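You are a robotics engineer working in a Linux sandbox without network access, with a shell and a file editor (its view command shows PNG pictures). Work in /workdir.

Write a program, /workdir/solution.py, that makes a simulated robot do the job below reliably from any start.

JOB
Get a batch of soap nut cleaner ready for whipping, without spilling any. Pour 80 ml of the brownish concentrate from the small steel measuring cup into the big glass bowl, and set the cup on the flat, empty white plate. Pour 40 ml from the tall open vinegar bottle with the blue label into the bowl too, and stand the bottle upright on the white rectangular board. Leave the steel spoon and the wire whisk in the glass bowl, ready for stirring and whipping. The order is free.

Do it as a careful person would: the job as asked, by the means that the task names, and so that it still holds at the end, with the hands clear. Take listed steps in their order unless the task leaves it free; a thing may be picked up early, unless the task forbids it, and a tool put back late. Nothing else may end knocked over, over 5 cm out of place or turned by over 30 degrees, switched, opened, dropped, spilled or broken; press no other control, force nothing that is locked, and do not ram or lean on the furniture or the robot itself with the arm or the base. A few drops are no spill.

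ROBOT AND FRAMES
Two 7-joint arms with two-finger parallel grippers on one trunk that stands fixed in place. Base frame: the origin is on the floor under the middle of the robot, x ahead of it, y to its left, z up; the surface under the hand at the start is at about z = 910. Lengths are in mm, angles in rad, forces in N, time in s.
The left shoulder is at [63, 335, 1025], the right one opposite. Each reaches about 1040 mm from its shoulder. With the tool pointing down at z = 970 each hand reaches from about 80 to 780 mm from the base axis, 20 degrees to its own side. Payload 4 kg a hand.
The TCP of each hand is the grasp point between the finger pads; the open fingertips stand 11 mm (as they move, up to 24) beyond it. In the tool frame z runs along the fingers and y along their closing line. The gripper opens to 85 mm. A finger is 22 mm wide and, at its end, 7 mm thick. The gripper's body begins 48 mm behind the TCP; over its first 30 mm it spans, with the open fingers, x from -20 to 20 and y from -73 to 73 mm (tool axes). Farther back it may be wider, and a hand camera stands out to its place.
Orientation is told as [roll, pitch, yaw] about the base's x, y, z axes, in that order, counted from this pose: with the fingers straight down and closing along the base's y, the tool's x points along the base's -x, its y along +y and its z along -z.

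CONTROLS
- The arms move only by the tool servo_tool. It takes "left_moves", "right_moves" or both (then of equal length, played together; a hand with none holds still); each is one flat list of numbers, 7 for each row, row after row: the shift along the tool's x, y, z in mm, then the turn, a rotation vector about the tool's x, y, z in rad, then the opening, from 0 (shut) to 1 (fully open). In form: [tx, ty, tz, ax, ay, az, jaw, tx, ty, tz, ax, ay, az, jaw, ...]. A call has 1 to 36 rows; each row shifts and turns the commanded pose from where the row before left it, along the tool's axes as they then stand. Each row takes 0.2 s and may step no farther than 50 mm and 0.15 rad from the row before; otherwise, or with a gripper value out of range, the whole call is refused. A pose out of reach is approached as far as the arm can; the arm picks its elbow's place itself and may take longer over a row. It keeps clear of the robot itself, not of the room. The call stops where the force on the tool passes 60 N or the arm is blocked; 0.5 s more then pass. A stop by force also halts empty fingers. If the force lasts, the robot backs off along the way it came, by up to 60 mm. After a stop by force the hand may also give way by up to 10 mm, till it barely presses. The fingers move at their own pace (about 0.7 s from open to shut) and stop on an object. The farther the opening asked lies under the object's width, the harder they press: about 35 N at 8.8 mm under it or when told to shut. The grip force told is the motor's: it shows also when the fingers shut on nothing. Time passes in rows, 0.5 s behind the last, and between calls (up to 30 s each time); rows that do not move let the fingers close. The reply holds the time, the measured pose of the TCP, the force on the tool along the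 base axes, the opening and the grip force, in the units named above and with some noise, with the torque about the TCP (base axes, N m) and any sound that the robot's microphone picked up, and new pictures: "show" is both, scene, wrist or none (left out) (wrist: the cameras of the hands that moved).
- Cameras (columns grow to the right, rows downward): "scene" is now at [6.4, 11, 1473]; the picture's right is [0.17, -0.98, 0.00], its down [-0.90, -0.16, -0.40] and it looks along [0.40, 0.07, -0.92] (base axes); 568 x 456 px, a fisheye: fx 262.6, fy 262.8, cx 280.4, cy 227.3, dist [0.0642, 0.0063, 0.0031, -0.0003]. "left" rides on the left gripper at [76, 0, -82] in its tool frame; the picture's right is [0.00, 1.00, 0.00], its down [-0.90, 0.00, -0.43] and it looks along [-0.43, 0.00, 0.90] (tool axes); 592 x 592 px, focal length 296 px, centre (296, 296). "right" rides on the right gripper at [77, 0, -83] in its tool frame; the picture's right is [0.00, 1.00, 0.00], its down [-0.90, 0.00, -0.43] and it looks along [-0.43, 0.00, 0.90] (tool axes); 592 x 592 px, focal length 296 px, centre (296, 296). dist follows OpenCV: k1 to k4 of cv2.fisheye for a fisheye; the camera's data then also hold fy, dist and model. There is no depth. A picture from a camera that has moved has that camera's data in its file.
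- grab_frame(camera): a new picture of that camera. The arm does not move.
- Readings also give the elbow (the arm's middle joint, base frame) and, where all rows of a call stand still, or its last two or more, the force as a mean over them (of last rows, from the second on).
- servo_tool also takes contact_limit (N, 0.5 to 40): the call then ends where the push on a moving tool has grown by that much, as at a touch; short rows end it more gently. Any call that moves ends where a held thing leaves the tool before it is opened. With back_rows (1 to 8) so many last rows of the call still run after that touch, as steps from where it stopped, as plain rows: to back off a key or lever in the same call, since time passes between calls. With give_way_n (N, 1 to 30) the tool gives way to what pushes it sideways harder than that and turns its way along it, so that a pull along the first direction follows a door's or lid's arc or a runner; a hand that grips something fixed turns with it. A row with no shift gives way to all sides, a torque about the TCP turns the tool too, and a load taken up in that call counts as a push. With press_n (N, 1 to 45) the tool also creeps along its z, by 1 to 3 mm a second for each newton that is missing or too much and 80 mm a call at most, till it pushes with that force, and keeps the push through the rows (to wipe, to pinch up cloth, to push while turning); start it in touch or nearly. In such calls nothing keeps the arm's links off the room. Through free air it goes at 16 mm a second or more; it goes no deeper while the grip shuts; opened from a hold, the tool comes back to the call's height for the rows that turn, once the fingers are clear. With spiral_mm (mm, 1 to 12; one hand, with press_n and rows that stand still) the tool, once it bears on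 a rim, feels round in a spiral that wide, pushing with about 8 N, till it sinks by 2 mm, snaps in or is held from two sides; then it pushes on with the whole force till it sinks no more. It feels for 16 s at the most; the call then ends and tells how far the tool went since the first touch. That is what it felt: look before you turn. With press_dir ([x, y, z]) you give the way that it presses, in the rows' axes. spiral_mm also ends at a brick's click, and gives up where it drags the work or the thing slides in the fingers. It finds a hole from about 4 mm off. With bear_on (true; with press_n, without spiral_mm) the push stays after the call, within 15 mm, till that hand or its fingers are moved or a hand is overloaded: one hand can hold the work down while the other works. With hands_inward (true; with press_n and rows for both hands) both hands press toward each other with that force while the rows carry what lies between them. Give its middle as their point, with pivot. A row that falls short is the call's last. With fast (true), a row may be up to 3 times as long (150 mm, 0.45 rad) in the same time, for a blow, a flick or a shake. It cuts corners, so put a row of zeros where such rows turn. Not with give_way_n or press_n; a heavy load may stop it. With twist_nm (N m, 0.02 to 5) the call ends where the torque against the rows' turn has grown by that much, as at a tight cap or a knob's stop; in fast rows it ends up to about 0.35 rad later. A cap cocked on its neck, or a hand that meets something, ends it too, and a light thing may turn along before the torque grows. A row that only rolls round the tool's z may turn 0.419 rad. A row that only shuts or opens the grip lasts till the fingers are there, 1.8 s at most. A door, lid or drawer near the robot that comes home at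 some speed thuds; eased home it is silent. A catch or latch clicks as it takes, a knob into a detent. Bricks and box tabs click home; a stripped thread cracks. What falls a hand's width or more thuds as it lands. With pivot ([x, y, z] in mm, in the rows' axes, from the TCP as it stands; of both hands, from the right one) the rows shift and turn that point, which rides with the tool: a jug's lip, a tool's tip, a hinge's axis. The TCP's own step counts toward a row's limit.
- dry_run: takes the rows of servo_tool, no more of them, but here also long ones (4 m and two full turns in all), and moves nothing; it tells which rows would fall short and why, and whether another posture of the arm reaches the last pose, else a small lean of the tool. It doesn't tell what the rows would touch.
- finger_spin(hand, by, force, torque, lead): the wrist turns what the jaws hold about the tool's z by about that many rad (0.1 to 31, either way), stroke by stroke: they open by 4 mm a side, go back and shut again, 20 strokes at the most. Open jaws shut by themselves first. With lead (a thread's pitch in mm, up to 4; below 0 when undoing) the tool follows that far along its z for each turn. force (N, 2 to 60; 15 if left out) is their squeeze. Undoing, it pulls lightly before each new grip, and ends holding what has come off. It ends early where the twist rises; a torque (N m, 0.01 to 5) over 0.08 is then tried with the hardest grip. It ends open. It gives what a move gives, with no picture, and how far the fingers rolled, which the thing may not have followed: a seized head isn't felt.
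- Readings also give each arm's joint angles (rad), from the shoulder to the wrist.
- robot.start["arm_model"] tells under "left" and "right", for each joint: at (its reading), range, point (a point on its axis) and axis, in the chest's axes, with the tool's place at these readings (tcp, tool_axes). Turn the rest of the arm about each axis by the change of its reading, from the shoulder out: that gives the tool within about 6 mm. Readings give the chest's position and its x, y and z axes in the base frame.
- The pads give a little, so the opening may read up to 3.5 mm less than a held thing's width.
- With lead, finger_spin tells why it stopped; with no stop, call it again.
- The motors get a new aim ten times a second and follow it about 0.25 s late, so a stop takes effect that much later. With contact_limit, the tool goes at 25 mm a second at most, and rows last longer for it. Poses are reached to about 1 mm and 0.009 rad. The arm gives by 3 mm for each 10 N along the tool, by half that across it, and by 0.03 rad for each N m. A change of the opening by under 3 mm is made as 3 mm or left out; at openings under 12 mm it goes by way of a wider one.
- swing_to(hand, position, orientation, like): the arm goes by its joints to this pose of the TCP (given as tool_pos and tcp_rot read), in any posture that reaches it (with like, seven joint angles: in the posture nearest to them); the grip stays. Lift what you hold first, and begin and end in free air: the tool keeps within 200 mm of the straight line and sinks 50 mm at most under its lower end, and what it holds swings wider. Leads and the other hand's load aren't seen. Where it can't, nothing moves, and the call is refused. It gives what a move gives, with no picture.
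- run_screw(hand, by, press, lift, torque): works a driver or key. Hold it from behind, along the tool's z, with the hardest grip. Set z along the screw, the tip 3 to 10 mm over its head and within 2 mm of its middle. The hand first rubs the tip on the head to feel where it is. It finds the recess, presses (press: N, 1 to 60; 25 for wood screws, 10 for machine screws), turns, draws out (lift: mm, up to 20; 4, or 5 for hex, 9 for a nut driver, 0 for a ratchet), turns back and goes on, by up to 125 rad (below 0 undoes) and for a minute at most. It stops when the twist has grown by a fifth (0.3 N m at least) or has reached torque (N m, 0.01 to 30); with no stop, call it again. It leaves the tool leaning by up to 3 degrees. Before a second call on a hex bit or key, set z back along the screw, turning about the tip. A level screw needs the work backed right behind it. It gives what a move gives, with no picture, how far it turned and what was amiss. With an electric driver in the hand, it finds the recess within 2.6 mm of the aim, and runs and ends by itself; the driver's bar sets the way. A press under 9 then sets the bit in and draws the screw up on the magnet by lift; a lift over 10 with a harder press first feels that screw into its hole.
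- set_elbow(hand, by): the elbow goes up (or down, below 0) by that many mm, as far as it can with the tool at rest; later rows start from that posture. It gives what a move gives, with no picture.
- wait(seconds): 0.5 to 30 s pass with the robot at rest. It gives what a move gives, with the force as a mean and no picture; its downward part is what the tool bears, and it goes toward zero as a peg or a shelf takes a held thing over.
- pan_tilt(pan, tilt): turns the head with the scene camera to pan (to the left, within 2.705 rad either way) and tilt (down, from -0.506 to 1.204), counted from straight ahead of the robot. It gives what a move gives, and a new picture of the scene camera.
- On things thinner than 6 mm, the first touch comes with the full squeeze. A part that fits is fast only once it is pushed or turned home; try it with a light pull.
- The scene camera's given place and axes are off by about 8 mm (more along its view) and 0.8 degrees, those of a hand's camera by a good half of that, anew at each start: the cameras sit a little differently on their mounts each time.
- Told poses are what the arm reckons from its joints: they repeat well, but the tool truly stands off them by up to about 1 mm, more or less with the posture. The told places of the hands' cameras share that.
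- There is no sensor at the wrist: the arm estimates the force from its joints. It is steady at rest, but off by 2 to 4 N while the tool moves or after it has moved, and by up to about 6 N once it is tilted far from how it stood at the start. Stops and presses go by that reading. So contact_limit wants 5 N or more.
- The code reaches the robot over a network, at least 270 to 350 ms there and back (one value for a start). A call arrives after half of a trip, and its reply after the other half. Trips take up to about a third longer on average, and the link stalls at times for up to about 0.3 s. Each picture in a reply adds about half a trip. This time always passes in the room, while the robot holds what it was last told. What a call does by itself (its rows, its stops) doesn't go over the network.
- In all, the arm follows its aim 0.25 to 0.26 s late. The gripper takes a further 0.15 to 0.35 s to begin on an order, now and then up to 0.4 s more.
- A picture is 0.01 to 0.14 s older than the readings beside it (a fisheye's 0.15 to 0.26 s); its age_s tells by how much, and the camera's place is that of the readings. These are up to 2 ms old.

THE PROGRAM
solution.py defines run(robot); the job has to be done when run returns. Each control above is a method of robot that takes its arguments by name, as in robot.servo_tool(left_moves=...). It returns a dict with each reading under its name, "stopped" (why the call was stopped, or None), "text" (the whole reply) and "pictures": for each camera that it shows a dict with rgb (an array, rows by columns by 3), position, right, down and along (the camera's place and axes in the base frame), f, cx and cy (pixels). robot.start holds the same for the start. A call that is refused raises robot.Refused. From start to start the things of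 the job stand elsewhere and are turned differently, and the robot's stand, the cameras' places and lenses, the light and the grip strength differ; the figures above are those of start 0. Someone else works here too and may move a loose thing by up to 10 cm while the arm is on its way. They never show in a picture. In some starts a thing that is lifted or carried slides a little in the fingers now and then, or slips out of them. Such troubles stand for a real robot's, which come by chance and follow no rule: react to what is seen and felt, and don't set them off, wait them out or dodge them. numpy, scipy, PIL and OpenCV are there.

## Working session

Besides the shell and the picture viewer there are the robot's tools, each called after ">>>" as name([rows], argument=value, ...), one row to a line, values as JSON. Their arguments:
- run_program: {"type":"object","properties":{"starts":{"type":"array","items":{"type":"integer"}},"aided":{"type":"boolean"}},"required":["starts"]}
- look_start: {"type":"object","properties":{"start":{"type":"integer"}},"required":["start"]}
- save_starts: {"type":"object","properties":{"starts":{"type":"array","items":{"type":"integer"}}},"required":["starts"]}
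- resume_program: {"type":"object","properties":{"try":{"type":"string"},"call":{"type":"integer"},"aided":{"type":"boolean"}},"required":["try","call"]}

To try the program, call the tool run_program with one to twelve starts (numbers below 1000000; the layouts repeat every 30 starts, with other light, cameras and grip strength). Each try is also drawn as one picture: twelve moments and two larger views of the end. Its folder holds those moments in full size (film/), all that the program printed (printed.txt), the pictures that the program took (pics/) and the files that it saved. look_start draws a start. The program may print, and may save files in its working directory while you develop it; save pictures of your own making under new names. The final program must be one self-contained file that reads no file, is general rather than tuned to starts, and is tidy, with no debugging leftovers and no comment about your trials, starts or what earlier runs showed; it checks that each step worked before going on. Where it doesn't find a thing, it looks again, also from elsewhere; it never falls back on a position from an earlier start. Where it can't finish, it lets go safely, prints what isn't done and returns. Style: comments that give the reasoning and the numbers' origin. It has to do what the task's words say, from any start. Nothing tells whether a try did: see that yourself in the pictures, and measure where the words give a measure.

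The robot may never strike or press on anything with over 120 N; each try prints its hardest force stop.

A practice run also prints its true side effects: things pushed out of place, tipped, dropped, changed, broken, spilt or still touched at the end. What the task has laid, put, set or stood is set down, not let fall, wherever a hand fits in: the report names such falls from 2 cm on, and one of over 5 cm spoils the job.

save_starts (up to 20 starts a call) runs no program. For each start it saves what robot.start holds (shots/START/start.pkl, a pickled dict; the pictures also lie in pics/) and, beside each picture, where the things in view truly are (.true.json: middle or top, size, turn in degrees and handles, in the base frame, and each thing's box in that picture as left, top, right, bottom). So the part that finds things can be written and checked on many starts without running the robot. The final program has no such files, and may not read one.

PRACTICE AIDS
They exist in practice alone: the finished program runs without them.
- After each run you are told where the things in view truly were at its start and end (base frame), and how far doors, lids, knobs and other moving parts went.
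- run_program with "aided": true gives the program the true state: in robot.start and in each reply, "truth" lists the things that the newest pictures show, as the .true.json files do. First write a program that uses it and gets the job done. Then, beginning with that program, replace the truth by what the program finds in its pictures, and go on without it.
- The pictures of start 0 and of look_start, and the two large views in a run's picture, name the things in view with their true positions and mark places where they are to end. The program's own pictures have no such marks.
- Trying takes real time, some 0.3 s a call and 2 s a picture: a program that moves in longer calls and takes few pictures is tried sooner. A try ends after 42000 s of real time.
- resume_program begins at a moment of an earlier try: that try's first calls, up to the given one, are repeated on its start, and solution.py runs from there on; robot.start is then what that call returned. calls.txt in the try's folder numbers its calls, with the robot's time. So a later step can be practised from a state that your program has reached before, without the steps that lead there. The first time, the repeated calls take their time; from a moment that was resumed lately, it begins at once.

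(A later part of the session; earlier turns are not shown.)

```bash
cd /workdir && wc -l src/*.py dev/*.py && cat src/a_head.py src/b_arm.py
```

```text
   132 src/a_head.py
   217 src/b_arm.py
   130 src/c_camera.py
   211 src/d_find.py
   177 src/e_things.py
   493 src/f_job.py
    59 dev/base.py
    50 dev/calib0.py
    21 dev/e1.py
    28 dev/e2.py
    63 dev/e3.py
    36 dev/e4.py
     4 dev/ed.py
    30 dev/env.py
    63 dev/fake.py
    15 dev/g1.py
    37 dev/kin.py
    31 dev/ld.py
    13 dev/mont.py
    11 dev/o1.py
    14 dev/o2.py
    40 dev/p1.py
    20 dev/p2.py
    11 dev/p3.py
  1288 dev/sol_008.py
    57 dev/spy.py
    15 dev/t1.py
    14 dev/t2.py
    12 dev/t3.py
    14 dev/t4.py
    16 dev/tab.py
    21 dev/why.py
  3343 total
"""Gets a batch of soap nut cleaner ready for whipping.

The right hand pours, first from the measuring cup and then from the bottle.
Meanwhile the left hand's camera watches the liquid in the bowl: the bowl
flares, so the width of the surface tells how much has arrived, however full
the vessel was.  The left hand then leans the spoon and the whisk in the bowl.
They go in last because they would hide the surface.

Lengths are in mm, volumes in ml and angles in degrees unless marked otherwise.
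"""
import itertools
from collections import namedtuple

import cv2
import numpy as np
from scipy import ndimage
from scipy.optimize import least_squares
from scipy.spatial.distance import cdist
from scipy.spatial.transform import Rotation

# The things' shapes, measured on rectified pictures of the hand cameras.
COUNTER = 910.0
BOARD_TOP = COUNTER + 8
BOARD_HALF = np.array([150.0, 180.0])
BOWL_RADIUS, BOWL_TOP = 124.0, BOARD_TOP + 105
PLATE_RADIUS, PLATE_TOP = 99.5, COUNTER + 20
CUP_RADIUS, CUP_HEIGHT = 39.0, 52.0
BOTTLE_RADIUS, BOTTLE_HEIGHT = 33.0, 233.0

UP = np.array([0.0, 0.0, 1.0])
TOOL_DOWN = np.diag([-1.0, 1.0, -1.0])  # the tool's axes at roll = pitch = yaw = 0
# A swing may sink by 50 mm; from here the fingers still pass over the bottle.
SWING_HEIGHT = COUNTER + BOTTLE_HEIGHT + 95


class Trouble(Exception):
    """A step could not be done as planned."""


# ---------------------------------------------------------------- geometry

def unit(vector):
    return np.asarray(vector, float) / np.linalg.norm(vector)


def heading(azimuth):
    """The level unit vector at this angle from the base's x."""
    return np.array([np.cos(np.radians(azimuth)), np.sin(np.radians(azimuth)), 0.0])


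def azimuth_of(vector):
    return float(np.degrees(np.arctan2(vector[1], vector[0])))


def wrapped(angle):
    return (angle + 180) % 360 - 180


def at_height(point, z):
    return np.array([point[0], point[1], z], float)


def apart(a, b):
    """The distance of two points seen from above."""
    return float(np.hypot(a[0] - b[0], a[1] - b[1]))


def rotation(rotvec):
    return cv2.Rodrigues(np.asarray(rotvec, float))[0]


def rotvec_of(matrix):
    return Rotation.from_matrix(matrix).as_rotvec()


def tipped(azimuth, angle):
    """The rotation that leans an upright thing's top toward this azimuth."""
    return rotation(heading(azimuth + 90) * np.radians(angle))


class Pose(namedtuple("Pose", "p R")):
    """A place and three axes (the columns of R)."""

    def times(self, other):
        return Pose(self.p + self.R @ other.p, self.R @ other.R)

    def inverse(self):
        return Pose(-self.R.T @ self.p, self.R.T)

    def points(self, local):
        return np.asarray(local, float) @ self.R.T + self.p

    def shifted(self, by):
        return Pose(self.p + by, self.R)

    def at_height(self, z):
        return Pose(at_height(self.p, z), self.R)

    def gap_to(self, other):
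        """How far the other pose is away, in mm and in rad."""
        return np.linalg.norm(other.p - self.p), np.linalg.norm(rotvec_of(self.R.T @ other.R))


def upright(point, azimuth):
    """The pose of a standing thing whose x points along this azimuth."""
    return Pose(np.asarray(point, float), rotation(UP * np.radians(azimuth)))


def tool_pose(point, azimuth, dip, camera_on_top=True):
    """The fingers point along the azimuth and dip that far under the horizon."""
    level, dip = heading(azimuth), np.radians(dip)
    z = level * np.cos(dip) - UP * np.sin(dip)
    x = (level * np.sin(dip) + UP * np.cos(dip)) * (1 if camera_on_top else -1)
    return Pose(np.asarray(point, float), np.column_stack([x, np.cross(z, x), z]))


def camera_pose(point, azimuth, dip):
    """The tool pose that puts the hand's camera at this point."""
    pose = tool_pose(point, azimuth, dip)
    return pose.shifted(-pose.R @ [77.0, 0.0, -83.0])


def steps_along(start, way, step, turn):
    """Poses from the start through the way, at most step mm and turn rad apart."""
    for goal in way:
        spin = rotvec_of(start.R.T @ goal.R)
        count = int(max(np.linalg.norm(goal.p - start.p) / step, np.linalg.norm(spin) / turn)) + 1
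        for share in np.arange(1, count + 1) / count:
            yield Pose(start.p + share * (goal.p - start.p), start.R @ rotation(share * spin))
        start = goal


# ---------------------------------------------------------------- the arms

# Balls (x, y, z, radius in the tool frame) that cover knuckles, palm, wrist
# and the camera's housing.
HAND_BALLS = np.array(
    [[0, y, -62, 22] for y in (-52, 52)] + [[0, y, -90, 22] for y in (-40, 40)]
    + [[0, 0, -80, 32], [0, 0, -120, 42]] + [[0, 0, z, 48] for z in (-170, -215, -260, -310)]
    + [[80, y, -95, 22] for y in (-45, -15, 15, 45)], float)
LINK_RADIUS = 55.0

# A stretch of a plan: tool poses, what to keep off, the fingers' gap, and balls
# (in the tool frame) that cover what they hold.
Leg = namedtuple("Leg", "way obstacles gap load", defaults=(85, np.zeros((0, 4))))


def placed(balls, pose):
    return np.c_[pose.points(balls[:, :3]), balls[:, 3]]


def clearance(balls, obstacles):
    """The least gap between balls and upright cylinders (x, y, radius, top)."""
    obstacles = np.asarray(obstacles, float)
    beside = np.linalg.norm(balls[:, None, :2] - obstacles[:, :2], axis=2) - obstacles[:, 2]
    above = balls[:, None, 2] - obstacles[:, 3]
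    outside = np.hypot(np.maximum(beside, 0), np.maximum(above, 0))
    return float((outside + np.minimum(np.maximum(beside, above), 0) - balls[:, None, 3]).min())


class Kinematics:
    """Foretells the postures that rows lead to.

    The robot keeps clear of itself only, and its elbow may drift into a joint's
    stop halfway through a pour, so whole ways are tried on this model first.
    """

    def __init__(self, start, side):
        model = start["arm_model"][side]
        chest = np.array(start["chest position"])
        self.home = np.array(model["at"])
        self.low, self.high = np.array(model["range"]).T
        self.pivots = np.array(model["point"]) + chest
        self.axes = np.array([unit(axis) for axis in model["axis"]])
        self.tool = Pose(np.array(model["tcp"]) + chest, np.array(model["tool_axes"]).T)

    def forward(self, joints):
        """The tool's pose, and each joint's pivot and axis."""
        turn, shift, pivots, axes = np.eye(3), np.zeros(3), [], []
        for pivot, axis, angle in zip(self.pivots, self.axes, joints - self.home):
            pivots.append(turn @ pivot + shift)
            axes.append(turn @ axis)
            turn = turn @ rotation(axis * angle)
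            shift = pivots[-1] - turn @ pivot
        return Pose(shift, turn).times(self.tool), np.array(pivots), np.array(axes)

    def solve(self, goal, joints):
        """The joints nearest to the given ones that reach the goal, or None."""
        for _ in range(12):
            pose, pivots, axes = self.forward(joints)
            # 300 mm, the hand's length, weigh as much as one rad.
            error = np.r_[(goal.p - pose.p) / 300, rotvec_of(goal.R @ pose.R.T)]
            if np.linalg.norm(error) < 0.004:
                return joints
            jacobian = np.vstack([np.cross(axes, pose.p - pivots).T / 300, axes.T])
            change = jacobian.T @ np.linalg.solve(jacobian @ jacobian.T + 1e-3 * np.eye(6), error)
            joints = joints + change * min(1, 0.4 / np.abs(change).max())
        return None

    def posture(self, goal, swivel, twin=False):
        """Joints for the goal with the elbow leant outward by swivel from straight up.

        Shoulder and wrist are nearly ball joints of z-y-z angles, which gives
        a first guess in closed form.  Its twin has the first joint half a turn on.
        """
        shoulder, elbow, wrist = self.pivots[[1, 3, 5]]
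        upper, fore = np.linalg.norm(elbow - shoulder), np.linalg.norm(wrist - elbow)
        span = goal.p - goal.R[:, 2] * np.linalg.norm(self.tool.p - wrist) - shoulder
        cosine = (span @ span - upper ** 2 - fore ** 2) / (2 * upper * fore)
        if abs(cosine) >= 1:
            return None
        bend, along = np.arccos(cosine), unit(span)
        lean = rotation(-along * np.radians(swivel) * np.sign(shoulder[1]))
        hinge = lean @ unit(np.cross(UP, along))
        rise = np.arctan2(fore * np.sin(bend), upper + fore * cosine)
        link = rotation(-hinge * rise) @ along
        arm = np.column_stack([np.cross(hinge, link), hinge, link])
        signs = np.ones(7)
        links = [UP, elbow - shoulder, wrist - elbow, self.tool.R[:, 2]]
        signs[::2] = np.sign((self.axes[::2] * links).sum(axis=1))
        chain = np.eye(3)
        for index, angle in enumerate(signs * self.home):
            chain = chain @ rotation([0, angle, 0] if index % 2 else [0, 0, angle])
        hand = (arm @ rotation([0, bend, 0])).T @ goal.R @ self.tool.R.T @ chain
        first, last = Rotation.from_matrix([arm, hand]).as_euler("ZYZ")
        if twin:
            first = first * [1, -1, 1] - np.pi * np.sign(first) * [1, 0, 1]
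        return self.solve(goal, signs * np.r_[first, bend, last])

    def margin(self, joints):
        """How far (rad) the tightest joint is from its stop, or the arm from stretched."""
        return min(np.minimum(joints - self.low, self.high - joints).min(), joints[3] - 0.3)

    def balls(self, joints, gap):
        """Balls that cover the forearm and the hand with its fingers this far open."""
        pose, pivots, _ = self.forward(joints)
        tip = np.interp(gap, [20, 85], [12, 2])  # the tips come forward as they shut
        fingers = [[0, side * (gap / 2 + out), z, radius] for side in (-1, 1)
                   for out, z, radius in ((2, tip, 11), (10, -27, 16))]
        forearm = np.c_[np.linspace(pivots[3], pivots[5], 6), np.full(6, LINK_RADIUS)]
        return np.vstack([placed(np.vstack([HAND_BALLS, fingers]), pose), forearm])

    def rate(self, joints, legs, other_arm, floor=0.0):
        """How safely the legs can be run from these joints, past the other arm's balls.

        1 stands for 0.3 rad of room in every joint and 15 mm around arm and
        load, 0 or less for a way that fails.  Gives up once under the floor.
        """
        if joints is None:
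            return -1.0
        pose, worst = self.forward(joints)[0], 1.0
        for leg in legs:
            for pose in steps_along(pose, leg.way, 40, 0.15):
                joints = self.solve(pose, joints)
                if joints is None:
                    return -1.0
                balls = np.vstack([self.balls(joints, leg.gap), placed(leg.load, pose)])
                between = cdist(balls[:, :3], other_arm[:, :3]) - balls[:, 3:] - other_arm[:, 3]
                room = min(clearance(balls, leg.obstacles), between.min() - 10)
                worst = min(worst, self.margin(joints) / 0.3, room / 15)
                if worst <= floor:
                    return worst
        return worst


class Arm:
    """Moves one arm through poses given in the base frame."""

    def __init__(self, robot, side, readings):
        self.robot, self.side, self.readings = robot, side, readings
        self.model, self.camera = Kinematics(robot.start, side), Camera(robot, side)
        self.opening = 1.0
        self.aim = self.pose

    def read(self, name):
        return np.array(self.readings[f"{self.side}_{name}"], float)

    @property
    def pose(self):
        turn = Rotation.from_euler("xyz", self.read("tcp_rot")).as_matrix()
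        return Pose(self.read("tool_pos"), turn @ TOOL_DOWN)

    @property
    def joints(self):
        return self.read("joint angles")

    @property
    def gap(self):
        return float(self.read("finger_gap"))

    def play(self, rows, **options):
        """Runs the rows and tells why they stopped, if they did."""
        for first in range(0, len(rows), 36):
            moves = [float(value) for row in rows[first:first + 36] for value in row]
            self.readings.update(self.robot.servo_tool(**{f"{self.side}_moves": moves}, **options))
            if self.readings["stopped"]:
                break
        return self.readings["stopped"]

    def rows(self, start, way, step, turn):
        rows = []
        for pose in steps_along(start, way, step, turn):
            change = start.inverse().times(pose)
            rows.append([*change.p, *rotvec_of(change.R), self.opening])
            start = pose
        return rows

    def try_move(self, *way, step=40.0, turn=0.13, **options):
        """Goes along the way and tells why it stopped, if it did."""
        stopped = self.play(self.rows(self.aim, way, step, turn), **options)
        # Rows count from the commanded pose, which is lost after a stop or a miss.
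        shift, spin = self.pose.gap_to(way[-1])
        self.aim = self.pose if stopped or shift > 4 or spin > 0.03 else way[-1]
        return stopped

    def move(self, *way, **options):
        stopped = self.try_move(*way, **options)
        shift, spin = self.pose.gap_to(way[-1])
        if stopped or shift > 8 or spin > 0.06:
            raise Trouble(f"the {self.side} arm ended {shift:.0f} mm short ({stopped})")

    def high_over(self, pose):
        """A pose to swing to or from.  That high, the wrist can't point the fingers inward."""
        out = (pose.p - self.model.pivots[1]) * [1, 1, 0]
        lean = (np.interp(np.linalg.norm(out), [200, 450], [5, 25])
                * np.interp(pose.R[:, 2] @ unit(out), [-0.5, 0.1, 0.35], [1.5, 1, 0]))
        shift = max(0, 300 - np.linalg.norm(out)) - 2 * lean  # nor may it be over the shoulder
        return Pose(at_height(pose.p, SWING_HEIGHT) + shift * unit(out),
                    tipped(azimuth_of(-out), lean) @ pose.R)

    def swing(self, pose, joints):
        if self.aim.p[2] < SWING_HEIGHT - 25:
            clear = self.aim.at_height(max(self.aim.p[2], BOWL_TOP + 90))
            self.move(clear, self.high_over(clear))
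        angles = Rotation.from_matrix(pose.R @ TOOL_DOWN).as_euler("xyz")
        self.readings.update(self.robot.swing_to(
            hand=self.side, position=pose.p.tolist(), orientation=angles.tolist(),
            like=joints.tolist()))
        self.aim = self.pose

    def set_gap(self, gap):
        """Drives the fingers to this opening; 0 grips as hard as they can."""
        self.opening = float(np.clip(gap / 85, 0, 1))
        self.play([[0, 0, 0, 0, 0, 0, self.opening]] * 3)

    def wait(self, seconds):
        self.readings.update(self.robot.wait(seconds=seconds))
```

```bash
cd /workdir && cat src/c_camera.py src/d_find.py
```

```text
# ---------------------------------------------------------------- the cameras

def sampled(image, pixels):
    """The image's values at these (column, row) places; 0 outside it."""
    places = np.clip(pixels, -9, 9999).astype(np.float32).reshape(-1, pixels.shape[-2], 2)
    values = cv2.remap(image, places, None, cv2.INTER_LINEAR)
    return values.reshape(pixels.shape[:-1] + image.shape[2:])


def slopes_of(image, blur):
    smooth = cv2.GaussianBlur(image, (0, 0), blur)
    return [cv2.Sobel(smooth, -1, *order, scale=1 / 8) for order in ((1, 0), (0, 1))]


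def edge_field(logs, granite):
    """Four numbers a pixel that tell how it would suit an outline.

    Steel may be lighter or darker than its ground, so the first two give only
    the edge's direction, as a vector at twice its angle; a slope of 2 % a pixel
    makes it half as long as a sharp edge does.  The other two point toward the
    granite and reach a length of 1 at a clean border.
    """
    across, down = slopes_of(logs, 0.8)
    xx, yy, xy = ((a * b).mean(axis=2) for a, b in ((across, across), (down, down), (across, down)))
    strength = xx + yy + 0.02 ** 2
    return np.dstack([(xx - yy) / strength, 2 * xy / strength]
                     + [4 * slope for slope in slopes_of(granite, 1.2)])


def edge_weights(normals):
    """What to multiply an edge field by for an outline with these outward normals."""
    x, y = np.moveaxis(normals / (np.linalg.norm(normals, axis=-1, keepdims=True) + 1e-9), -1, 0)
    return np.stack([0.7 * (x * x - y * y), 1.4 * x * y, 0.3 * x, 0.3 * y], axis=-1)


class View:
    """One picture of a hand's camera, with the colours that tell things apart."""

    def __init__(self, picture, mount):
        self.mount = mount  # shared with the camera, so later calibration counts here too
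        self.told = Pose(np.array(picture["position"], float),
                         np.column_stack([picture[axis] for axis in ("right", "down", "along")]))
        self.focal = picture["f"]
        self.centre = np.array([picture["cx"], picture["cy"]]) - 0.5  # told from the pixel's corner
        self.rgb = np.asarray(picture["rgb"], np.uint8)
        # Logarithms make exposure and colour cast mere offsets.  The brightest
        # twentieth of a picture is white: board, plate, paper or a highlight.
        logs = np.log(self.rgb.astype(np.float32) + 10)
        self.logs = logs - np.median(logs[logs[..., 2] >= np.percentile(logs[..., 2], 95)], axis=0)
        red, green, blue = cv2.split(cv2.GaussianBlur(self.logs, (0, 0), 0.8))
        self.tan = np.float32((green - blue > 0.17) & (green - blue > red - green) & (red > green))
        self.granite = np.clip((red - green - 0.04) / 0.16, 0, 1) * (1 - self.tan)
        self.blue = np.clip((blue - red - 0.12) / 0.4, 0, 1)
        self.edges = edge_field(self.logs, self.granite)
        # Open fingers hide the lower corners, and the palm what is left of the last rows.
        self.clear = np.ones_like(red)
        self.clear[345:, :190] = self.clear[345:, -190:] = self.clear[495:] = 0

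    @property
    def pose(self):
        return self.told.times(Pose(self.mount[:3], rotation(self.mount[3:])))

    def pixels(self, points):
        local = self.pose.inverse().points(points)
        return local[..., :2] / np.maximum(local[..., 2:], 1) * self.focal + self.centre

    def on_plane(self, pixels, z):
        """Where the rays through these pixels meet the level plane at z."""
        pose, slopes = self.pose, (np.asarray(pixels, float) - self.centre) / self.focal
        rays = slopes @ pose.R[:, :2].T + pose.R[:, 2]
        return pose.p + rays * (z - pose.p[2]) / np.minimum(rays[..., 2:], -0.01)

    def shows(self, points):
        return sampled(self.clear, self.pixels(points))

    def map(self, corner, size, z):
        """The edge field of a level square at 1 mm a pixel, and where it is shown."""
        seen = self.pose.inverse()
        lens = np.array([[self.focal, 0, self.centre[0]], [0, self.focal, self.centre[1]], [0, 0, 1]])
        warp = lens @ np.c_[seen.R[:, :2], seen.points(at_height(corner, z))]
        logs, granite, clear = (
            cv2.warpPerspective(image, warp, (size, size), flags=cv2.INTER_LINEAR | cv2.WARP_INVERSE_MAP)
            for image in (self.logs, self.granite, self.clear))
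        ahead = np.add.outer(warp[2, 1] * np.arange(size), warp[2, 0] * np.arange(size)) > -warp[2, 2]
        shown = cv2.erode(clear, np.ones((7, 7))) * ahead
        return np.dstack([edge_field(logs, granite) * shown[..., None], shown])


class Camera:
    """A hand's camera that works out how it sits on its mount.

    Its told place is off by up to 12 mm.  The speckles of the granite counter,
    matched between pictures, coincide only under the right correction.
    """

    def __init__(self, robot, side):
        self.robot, self.side = robot, side
        self.mount = np.zeros(6)
        self.frames, self.pairs = [], []

    def look(self):
        return View(self.robot.grab_frame(camera=self.side)["pictures"][self.side], self.mount)

    def learn_from(self, view):
        counter = cv2.erode(np.uint8(cv2.blur(view.granite, (7, 7)) > 0.3), np.ones((11, 11)))
        spots, marks = cv2.SIFT_create(1500, contrastThreshold=0.012).detectAndCompute(
            view.rgb[..., 0], counter)
        if len(spots) < 30:
            return
        pixels = np.array([spot.pt for spot in spots]) - 0.25  # SIFT's doubling shifts them
        for other, other_pixels, other_marks in self.frames:
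            near = cdist(view.on_plane(pixels, COUNTER), other.on_plane(other_pixels, COUNTER)) < 35
            found = cv2.BFMatcher().knnMatch(marks, other_marks, 2, np.uint8(near))
            sure = [two[0] for two in found if len(two) == 2 and two[0].distance < 0.65 * two[1].distance]
            if len(sure) > 15:
                self.pairs.append((view, pixels[[match.queryIdx for match in sure]],
                                   other, other_pixels[[match.trainIdx for match in sure]]))
        self.frames = self.frames[:5] + [(view, pixels, marks)]
        spread = np.array([5, 5, 5, 0.008, 0.008, 0.008])  # the mount's usual error, mm and rad

        def misfit(mount):
            self.mount[:] = mount
            gaps = [(b.pixels(a.on_plane(in_a, COUNTER)) - in_b).ravel() / 0.4
                    for a, in_a, b, in_b in self.pairs]
            # True matches agree within 0.4 px; arcsinh mutes the false ones.
            return np.concatenate([mount / spread, *map(np.arcsinh, gaps)])

        self.mount[:] = least_squares(misfit, self.mount.copy(), x_scale=spread).x


# ---------------------------------------------------------------- finding things

class Outline:
    """A thing's border seen from above, from one half of it as (x, half width, height)."""

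    def __init__(self, *strokes, turn=360):
        points, normals = [], []
        for stroke in strokes:
            for start, end in zip(np.array(stroke[:-1], float), np.array(stroke[1:], float)):
                count = int(np.linalg.norm(end - start) / 5) + 2  # short edges weigh more
                points += [start + (end - start) * (index + 0.5) / count for index in range(count)]
                normals += [unit(np.cross(UP, end - start))] * count
        self.points, self.normals = (np.vstack([half, np.array(half) * [1, -1, 1]])
                                     for half in (points, normals))
        x, y, _ = self.points.T
        self.quarters = np.eye(4)[2 * (x > np.median(x)) + (y > 0)]
        self.turn = turn  # it looks the same after a turn by this much

    def fit(self, views, poses, whole=True):
        """How well the views show it at each pose: 0 by chance, 1 at best."""
        tangents = np.cross(self.normals, UP)
        points = np.array([pose.points([self.points, self.points + tangents]) for pose in poses])
        total, count = 0, 0
        for view in views:
            here, onward = np.moveaxis(view.pixels(points), 1, 0)
            shown = view.shows(points[:, 0])
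            weights = edge_weights((onward - here)[..., ::-1] * [1, -1])
            total += ((sampled(view.edges, here) * weights).sum(axis=2) * shown) @ self.quarters
            count += shown @ self.quarters
        if not whole:
            return total.sum(axis=1) / np.maximum(count.sum(axis=1), 0.3 * len(self.points))
        # A scrap of it proves nothing, and each quarter must fit: a cord looks like a handle.
        quarters = total / np.maximum(count, 0.7 * self.quarters.sum(axis=0))
        return (quarters.mean(axis=1) + quarters.min(axis=1)) / 2

    def guesses(self, views, around, reach, count=6):
        """The likeliest poses within reach of the given one, on a map with 3 mm cells."""
        half = int(np.linalg.norm(self.points[:, :2], axis=1).max() / 3) + 2
        cells = 2 * (reach // 3 + half)
        corner = around.p[:2] - 1.5 * cells
        layers = sum(view.map(corner, 3 * cells, around.p[2] + self.points[:, 2].mean()) for view in views)
        layers = [cv2.resize(layer, (cells, cells), interpolation=cv2.INTER_AREA)
                  for layer in cv2.split(layers)]
        found = []
        for azimuth in range(0, self.turn, 3):
            turned = upright([0, 0, 0], azimuth)
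            column, row = np.int32(np.round(turned.points(self.points)[:, :2] / 3) + half).T
            kernel = np.zeros((2 * half + 1, 2 * half + 1, 5), np.float32)
            np.add.at(kernel, (row, column), np.c_[
                edge_weights(turned.points(self.normals)[:, :2]), np.ones(len(row))])
            *parts, shown = (cv2.filter2D(layer, -1, weights)[half:-half, half:-half]
                             for layer, weights in zip(layers, cv2.split(kernel)))
            _, score, _, cell = cv2.minMaxLoc(sum(parts) / (shown + len(row)))
            place = corner + 3 * (np.array(cell) + half) + 1
            found.append((score, upright(at_height(place, around.p[2]), azimuth)))
        poses = []
        for _, pose in sorted(found, key=lambda entry: -entry[0]):
            if all(np.any(np.array(pose.gap_to(other)) > [15, 0.2]) for other in poses):
                poses.append(pose)
        return poses[:count]


def slid(x, y, turn):
    """A small move on the counter; the turn is in mm at 100 mm from the middle."""
    return Pose(np.array([x, y, 0.0]), rotation(UP * turn / 100))


def climb(fit, pose):
    """Improves the pose by ever smaller moves; gives its fit and the pose."""
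    for step in (2, 2, 1, 1, 0.5, 0.25):
        poses = [pose.times(slid(*move))
                 for move in itertools.product(step * np.array([0, -1, 1, -2, 2]), repeat=3)]
        scores = fit(poses)
        pose = poses[np.argmax(scores)]
    return scores.max(), pose


def circle(radius, height, angles=np.arange(0, 360, 10)):
    return np.array([radius * heading(angle) + height * UP for angle in angles])


HALF_ROUND = np.arange(180, -1, -5)
PLATE_SHAPE = Outline(circle(PLATE_RADIUS, 19, HALF_ROUND), turn=1)
BOARD_SHAPE = Outline([(-150, 0, 7), (-150, 180, 7), (150, 180, 7), (150, 0, 7)], turn=180)
# In the frames of these three, x runs from the handle to the working end.
CUP_SHAPE = Outline(
    [(-126, 0, 51), (-123, 7, 51), (-116, 10, 51), (-95, 9.3, 51), (-45, 8.2, 51)],
    circle(39.5, 51.5, HALF_ROUND[3:]))
SPOON_SHAPE = Outline(
    [(-94.5, 0, 3), (-93, 4, 3), (-88, 6, 3), (-60, 5.6, 6), (-20, 4.3, 9), (34, 3.3, 12),
     (38, 8, 12), (45, 15, 12), (55, 18.8, 13), (62, 19.5, 13), (72, 18.3, 14),
     (82, 14.5, 15), (90, 10, 16), (94.5, 4, 17), (94.5, 0, 17)])
WHISK_SHAPE = Outline(
    [(-133, 0, 10), (-133, 3, 10), (-133, 6, 10), (-132, 10.2, 10), (-95, 10.2, 13),
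     (-60, 10.2, 15), (-25, 10.2, 18), (-18, 8.5, 18), (-17, 4.5, 18), (20, 9.5, 21),
     (60, 19, 24), (85, 24.5, 26), (103, 26, 27), (120, 24, 28), (135, 16, 29), (143, 5, 30)],
    [(20, 6, 21), (60, 13, 24), (85, 17, 26), (110, 17, 27)])

RING_RADIUS, RING_HEIGHT = 15.7, 216.2  # what the cap left on the bottle's neck


def bottle_fit(views, feet):
    """How well the views show the bottle standing on each of these points.

    The glass hardly shows, and the label may face any way.  So its straight
    sides, its grey and blue body and the blue ring on its neck all get a vote.
    """
    feet, votes, counts = np.asarray(feet)[:, None], np.zeros((4, 1)), np.zeros((4, 1))
    for view in views:
        toward = (view.pose.p - feet) * [1, 1, 0]
        span = np.maximum(np.linalg.norm(toward, axis=2, keepdims=True), 40)
        toward = toward / span

        def wall(radius, angles, heights):
            angles, heights = (np.reshape(values, (-1, np.shape(values)[-1], 1))
                               for values in (angles, heights))
            return feet + heights * UP + radius * (
                toward * np.cos(angles) + np.cross(UP, toward) * np.sin(angles))

        side, heights = np.repeat([1, -1], 8), np.tile(np.linspace(15, 125, 8), 2)
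        sides = wall(BOTTLE_RADIUS - 0.5, np.arccos(BOTTLE_RADIUS / span[:, 0]) * side, heights)
        here = view.pixels(sides)
        weights = edge_weights((view.pixels(sides - side[:, None] * UP) - here)[..., ::-1] * [1, -1])
        body = wall(24, 2.4 * np.arange(24), np.linspace(20, 120, 24))
        ring = wall(RING_RADIUS, np.linspace(-1.6, 1.6, 21), RING_HEIGHT + np.tile([-1.5, 0, 1.5], 7))
        cues = [(sides, (sampled(view.edges, here) * weights).sum(axis=2)),
                (body, 1 - sampled(view.granite, view.pixels(body))),
                (body, sampled(np.minimum(4 * cv2.blur(view.blue, (21, 21)), 1), view.pixels(body))),
                (ring, sampled(view.blue, view.pixels(ring)))]
        shown = [view.shows(points) for points, _ in cues]
        votes = votes + [(vote * seen).mean(axis=1) for (_, vote), seen in zip(cues, shown)]
        counts = counts + [seen.mean(axis=1) for seen in shown]
    sides, grey, label, ring = votes / np.maximum(counts, 1)
    return (np.maximum(sides, 0) * grey * (label + 2 * ring) / 2) ** (1 / 3)


class BottleShape:
    """Stands in for an Outline where the border depends on the viewpoint."""

    @staticmethod
    def fit(views, poses, whole=True):
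        return bottle_fit(views, [pose.p for pose in poses])

    @staticmethod
    def guesses(views, around, reach):
        grid = np.arange(-reach, reach + 1, 4)
        feet = around.p + np.array([[x, y, 0.0] for x in grid for y in grid])
        scores = np.concatenate([bottle_fit(views, part) for part in np.array_split(feet, 8)])
        return [Pose(feet[scores.argmax()], around.R)]


def find_wall(view):
    """The y of the wall on the right, which is where the granite ends."""
    across = np.arange(-400, -1000, -10)
    grid = np.array([[[x, y, COUNTER] for x in range(280, 480, 5)] for y in across])
    granite = sampled(view.granite, view.pixels(grid)).mean(axis=1) > 0.35
    return min(across[granite], default=-700)


# The bowl's inner radius at heights over the board.  It comes from watching the
# surface widen while weighed amounts were added.
BOWL_HEIGHTS = np.arange(15, 60, 0.05)
BOWL_RADII = np.interp(BOWL_HEIGHTS, [15, 30.0, 33.9, 36.5, 60], [73, 88.03, 91.35, 92.92, 104])
BOWL_VOLUMES = np.cumsum(np.pi * BOWL_RADII ** 2 * 0.05) / 1000
Surface = namedtuple("Surface", "middle volume roughness")


def find_surface(view):
    """The liquid in the bowl, from a circle fitted to its border, or None.

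    One pixel of radius is some 20 ml, so the border is placed within its pixel
    on 360 spokes.  Blue over red is used as it does not change with shadows.
    """
    z = BOARD_TOP + 32
    depth = ndimage.distance_transform_edt(np.pad(ndimage.binary_fill_holes(view.tan), 1))
    middle, radius = view.on_plane(np.unravel_index(depth.argmax(), depth.shape)[::-1], z), 90
    spokes = circle(1, 0, range(360))
    paleness = view.rgb[..., 2] / (view.rgb[..., 0] + 1.0)
    for span in (35, 15, 6, 3.5):
        pixels = view.pixels(middle + spokes[:, None] * (radius + np.linspace(-span, span, 57))[:, None])
        profile = ndimage.map_coordinates(paleness, [pixels[..., 1], pixels[..., 0]], order=1)
        inner, outer = profile[:, :6].mean(axis=1), profile[:, -6:].mean(axis=1)
        rise = outer - inner
        good = rise > max(0.1, 0.6 * np.percentile(rise, 80))
        if good.sum() < 120:
            return None
        inside = 0.5 + ((inner + outer)[good, None] / 2 - profile[good]) / (0.4 * rise[good, None])
        border = radius + span * (2 * np.clip(inside, 0, 1).mean(axis=1) - 1)
        terms, weights = spokes[good] + UP, np.ones(len(border))
        for _ in range(10):  # the vessel and its stream cross some spokes
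            fit = np.linalg.lstsq(terms * weights[:, None], border * weights, rcond=None)[0]
            misses = np.abs(border - terms @ fit)
            weights = (1 + (misses / (2 * np.median(misses) + 0.01)) ** 4) ** -0.5
        middle, radius = middle + fit * [1, 1, 0], fit[2]
    # The true surface is where the cone of sight is as wide as the bowl.
    eye = view.pose.p
    shrink = (eye[2] - BOARD_TOP - BOWL_HEIGHTS) / (eye[2] - z)
    height = np.interp(radius, BOWL_RADII / shrink, BOWL_HEIGHTS)
    if np.median(misses) > 1.5 or not BOWL_HEIGHTS[0] < height < BOWL_HEIGHTS[-1]:
        return None
    return Surface(view.on_plane(view.pixels(middle), BOARD_TOP + height),
                   np.interp(height, BOWL_HEIGHTS, BOWL_VOLUMES), np.median(misses))



def hidden_area(view, middle):
    """How many square mm of the liquid round this middle are hidden by steel."""
    grid = np.moveaxis(np.mgrid[-80:81, -80:81, 0:1], 0, -1)[:, :, 0]
    hidden = 1 - sampled(view.tan, view.pixels(middle + grid))
    return hidden[np.linalg.norm(grid, axis=2) < 80].sum()
```

```bash
cd /workdir && cat src/e_things.py
```

```text
# ---------------------------------------------------------------- the things

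class Thing:
    """What the job knows about one thing.  Its frame's origin is on its support."""

    name = shape = None
    side = "right"  # the hand that looks for it and handles it
    area = (400, -300)  # the middle of the part of the counter that is searched
    least_fit = 0.5  # about halfway between its own fit and that of look-alikes

    def find(self, views, around, reach, whole=True):
        """Its pose within reach of the given one and as high as that, or None."""
        fit, pose = max((climb(lambda poses: self.shape.fit(views, poses, whole), guess)
                         for guess in self.shape.guesses(views, around, reach)),
                        key=lambda found: found[0])
        return pose if fit >= self.least_fit * (1 if whole else 0.7) else None

    def find_anywhere(self, views):
        return self.find(views, upright(at_height(self.area, COUNTER), 0), 330)

    def confirm(self, view, pose):
        """Its pose if the view, which may show only a part, has it about there; else None."""
        fit, pose = climb(lambda poses: self.shape.fit([view], poses, whole=False), pose)
        return pose if fit >= 0.8 * self.least_fit else None

    @staticmethod
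    def has_sunk(before, after):
        """Whether it slid far down in the fingers between two views of the hand's camera."""
        return False


class Plate(Thing):
    name, shape = "plate", PLATE_SHAPE
    floor = 6.0  # how high its flat middle is


class Board(Thing):
    name, shape, side, area, least_fit = "board", BOARD_SHAPE, "left", (600, 100), 0.4


class Vessel(Thing):
    """A thing to pour from."""

    amount = lip_radius = height = first_tilt = dip = None
    # The TCP's (forward, up) from its foot: to look from, close by, and gripping.
    stations = ()
    # By tilt: the lip's height over the bowl's rim, how far the lip is past the
    # bowl's middle, and the most to tilt between two readings.
    course = None
    # The azimuth to pour toward, and how far that is left of where the fingers point.
    ways = ()
    # Where the fingers may point when it is set down.
    headings = ()

    def approach(self, azimuth):
        """The tool's poses at the stations, in the vessel's frame."""
        return [tool_pose(forward * heading(azimuth) + up * UP, azimuth, self.dip)
                for forward, up in self.stations]

    def course_at(self, tilt):
        return [np.interp(tilt, self.course[:, 0], column) for column in self.course.T[1:]]

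    def pouring(self, bowl, toward, aside, tilt):
        """Its pose when it leans toward an azimuth that lies aside of its own x."""
        height, overhang, _ = self.course_at(tilt)
        turn = tipped(toward, tilt) @ upright(bowl, toward - aside).R
        lip = at_height(bowl, BOWL_TOP + height) + overhang * heading(toward)
        return Pose(lip - turn @ (self.lip_radius * heading(aside) + self.height * UP), turn)


class Cup(Vessel):
    name, shape, area, amount = "cup", CUP_SHAPE, (400, -150), 80
    balls = np.array([[*point, 12] for height in (10, 42)
                      for point in circle(28, height, range(0, 360, 45))]
                     + [[x, 0, 51, 10] for x in (-60, -90, -116)])
    # It is taken round its rim, as a full cup pivots in fingers that hold its handle.
    # The hand comes over the handle, just steeply enough for the palm to clear that.
    width, opening, dip, stations = 78, 85, 38, ((-86, 116), (-26, 71), (4, 41))
    lip_radius, height = CUP_RADIUS, CUP_HEIGHT
    # Upright, its foot clears the bowl's rim; the lip then sinks, so that the stream is short.
    course = np.array([(0, 80, -30, 3), (12, 56, -22, 3), (30, 29, -18, 2.2), (45, 15, -16, 2.5),
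                       (80, 12, -14, 4)])
    first_tilt = 12  # up to 190 of its 230 ml stay in at this
    # Further left than 50 degrees, the stream would wet a fingertip.
    ways = ((120, 45), (128, 45), (113, 45), (120, 50), (135, 48))
    headings = (50, 70, 30, 90, 10, 110, -20, -50, 135, -80)

    def approaches(self, place):
        return map(self.approach, (0, 22.5, -22.5))  # any further, a finger meets the handle

    @staticmethod
    def has_sunk(before, after):
        inside = np.s_[280:510, 160:430]  # this looks 2 % smaller for each mm
        return after.tan[inside].mean() < 0.84 * before.tan[inside].mean()


class Bottle(Vessel):
    name, shape, area, least_fit, amount = "bottle", BottleShape, (400, 100), 0.38, 40
    balls = np.array([[*point, 12] for point in circle(22, 10, range(0, 360, 60))]
                     + [[0, 0, z, BOTTLE_RADIUS] for z in (35, 60, 85, 110, 130)]
                     + [[0, 0, 165, 23], [0, 0, 195, 15], [0, 0, 220, 16]])
    # It is taken just over its centre of mass, so that it does not pivot in the fingers.
    width, opening, dip, stations = 64, 85, 22, ((-135, 195), (-55, 145), (0, 100))
    lip_radius, height = 0, BOTTLE_HEIGHT
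    # Its belly has to clear the rim.  A thin stream clings to the neck for some
    # 50 mm, so the mouth goes to the middle.  Lying flat, it gives 14 ml a degree.
    course = np.array([(0, 278, -150, 4), (30, 240, -75, 4), (45, 180, -45, 4), (60, 128, -20, 4),
                       (76, 86, 0, 3), (84, 65, 5, 1.3), (88, 56, 5, 0.7), (106, 30, 5, 0.7)])
    first_tilt = 60  # three quarters full, it would begin to run here
    ways = ((105, 48), (120, 55), (120, 45), (90, 45), (135, 55))
    headings = (65, 50, 80, 100, 20)

    def approaches(self, place):
        return [self.approach(azimuth - azimuth_of(place.R[:, 0])) for azimuth in (80, 100, 60, 120, 40)]

    @staticmethod
    def has_sunk(before, after):
        neck = np.s_[:200, 230:360]  # after 15 mm the ring shows here
        return after.blue[neck].mean() > before.blue[neck].mean() + 0.06

    @staticmethod
    def grip_seen(view, tool, grip):
        """The tool's pose in its frame, by where a view from the side has its ring.

        Between two pads it can only slide, and pivot about their closing line.
        """
        grips = [Pose(grip.p + slide * UP, grip.R @ rotation([0, np.radians(pivot), 0]))
                 for slide in range(-2, 34) for pivot in range(-16, 17)]
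        marks = np.vstack([circle(RING_RADIUS, RING_HEIGHT + rise) for rise in (-1.5, 0, 1.5)])
        points = np.array([tool.times(other.inverse()).points(marks) for other in grips])
        blue = sampled(view.blue, view.pixels(points)).mean(axis=1)
        return grips[blue.argmax()] if blue.max() > 0.3 else grip


class Utensil(Thing):
    """A thing to lean in the bowl, head down and with its handle on the rim."""

    side, area = "left", (400, 300)
    grips = ()  # places along its handle
    leanings = ()  # the azimuth that its handle may point to, and its roll
    slope = rest = None  # how steeply it leans, and its point that lies on the rim

    def approaches(self, place):
        # Shut, the tips reach 24 mm past the TCP and stay 2 mm over the counter.
        for along, camera_on_top in itertools.product(self.grips, (False, True)):
            yield [tool_pose(point, 0, 90, camera_on_top)
                   for point in ([0, 0, 135], [along, 0, 62], [along, 0, 26])]

    def leaning(self, bowl, outward, roll, slope):
        """Its pose with the resting point on the rim at the outward azimuth."""
        turn = (tipped(outward + 180, slope) @ upright(bowl, outward + 180).R
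                @ rotation([np.radians(roll), 0, 0]))
        return Pose(at_height(bowl, BOWL_TOP) + 113 * heading(outward) - turn @ self.rest, turn)


class Spoon(Utensil):
    name, shape, least_fit = "spoon", SPOON_SHAPE, 0.47
    balls = np.array([[-88, 0, 3, 7], [-55, 0, 6, 7], [15, 0, 10, 7], [55, 0, 12, 19], [78, 0, 14, 17]])
    width, opening, grips = 9, 30, (-20, -40, 0)
    # At this slope its tip is just over the bowl's floor.
    slope, rest = 40, np.array([-66, 0, 0])
    leanings = ((0, 0), (-30, 0), (30, 15))


class Whisk(Utensil):
    name, shape, least_fit = "whisk", WHISK_SHAPE, 0.34
    balls = np.array([[-133, 0, 10, 11], [-95, 0, 13, 11], [-60, 0, 15, 11], [-25, 0, 18, 11],
                      [20, 0, 21, 12], [60, 0, 24, 21], [90, 0, 26, 28], [117, 0, 28, 28]])
    width, opening, grips = 20, 42, (-95, -112, -80)
    slope, rest = 33, np.array([-60, 0, 3])
    # Rolling it about its handle lets the hand come from the robot's side.
    leanings = ((70, 35), (100, 45), (45, 25))


PLATE, BOARD, CUP, BOTTLE, SPOON, WHISK = Plate(), Board(), Cup(), Bottle(), Spoon(), Whisk()
```

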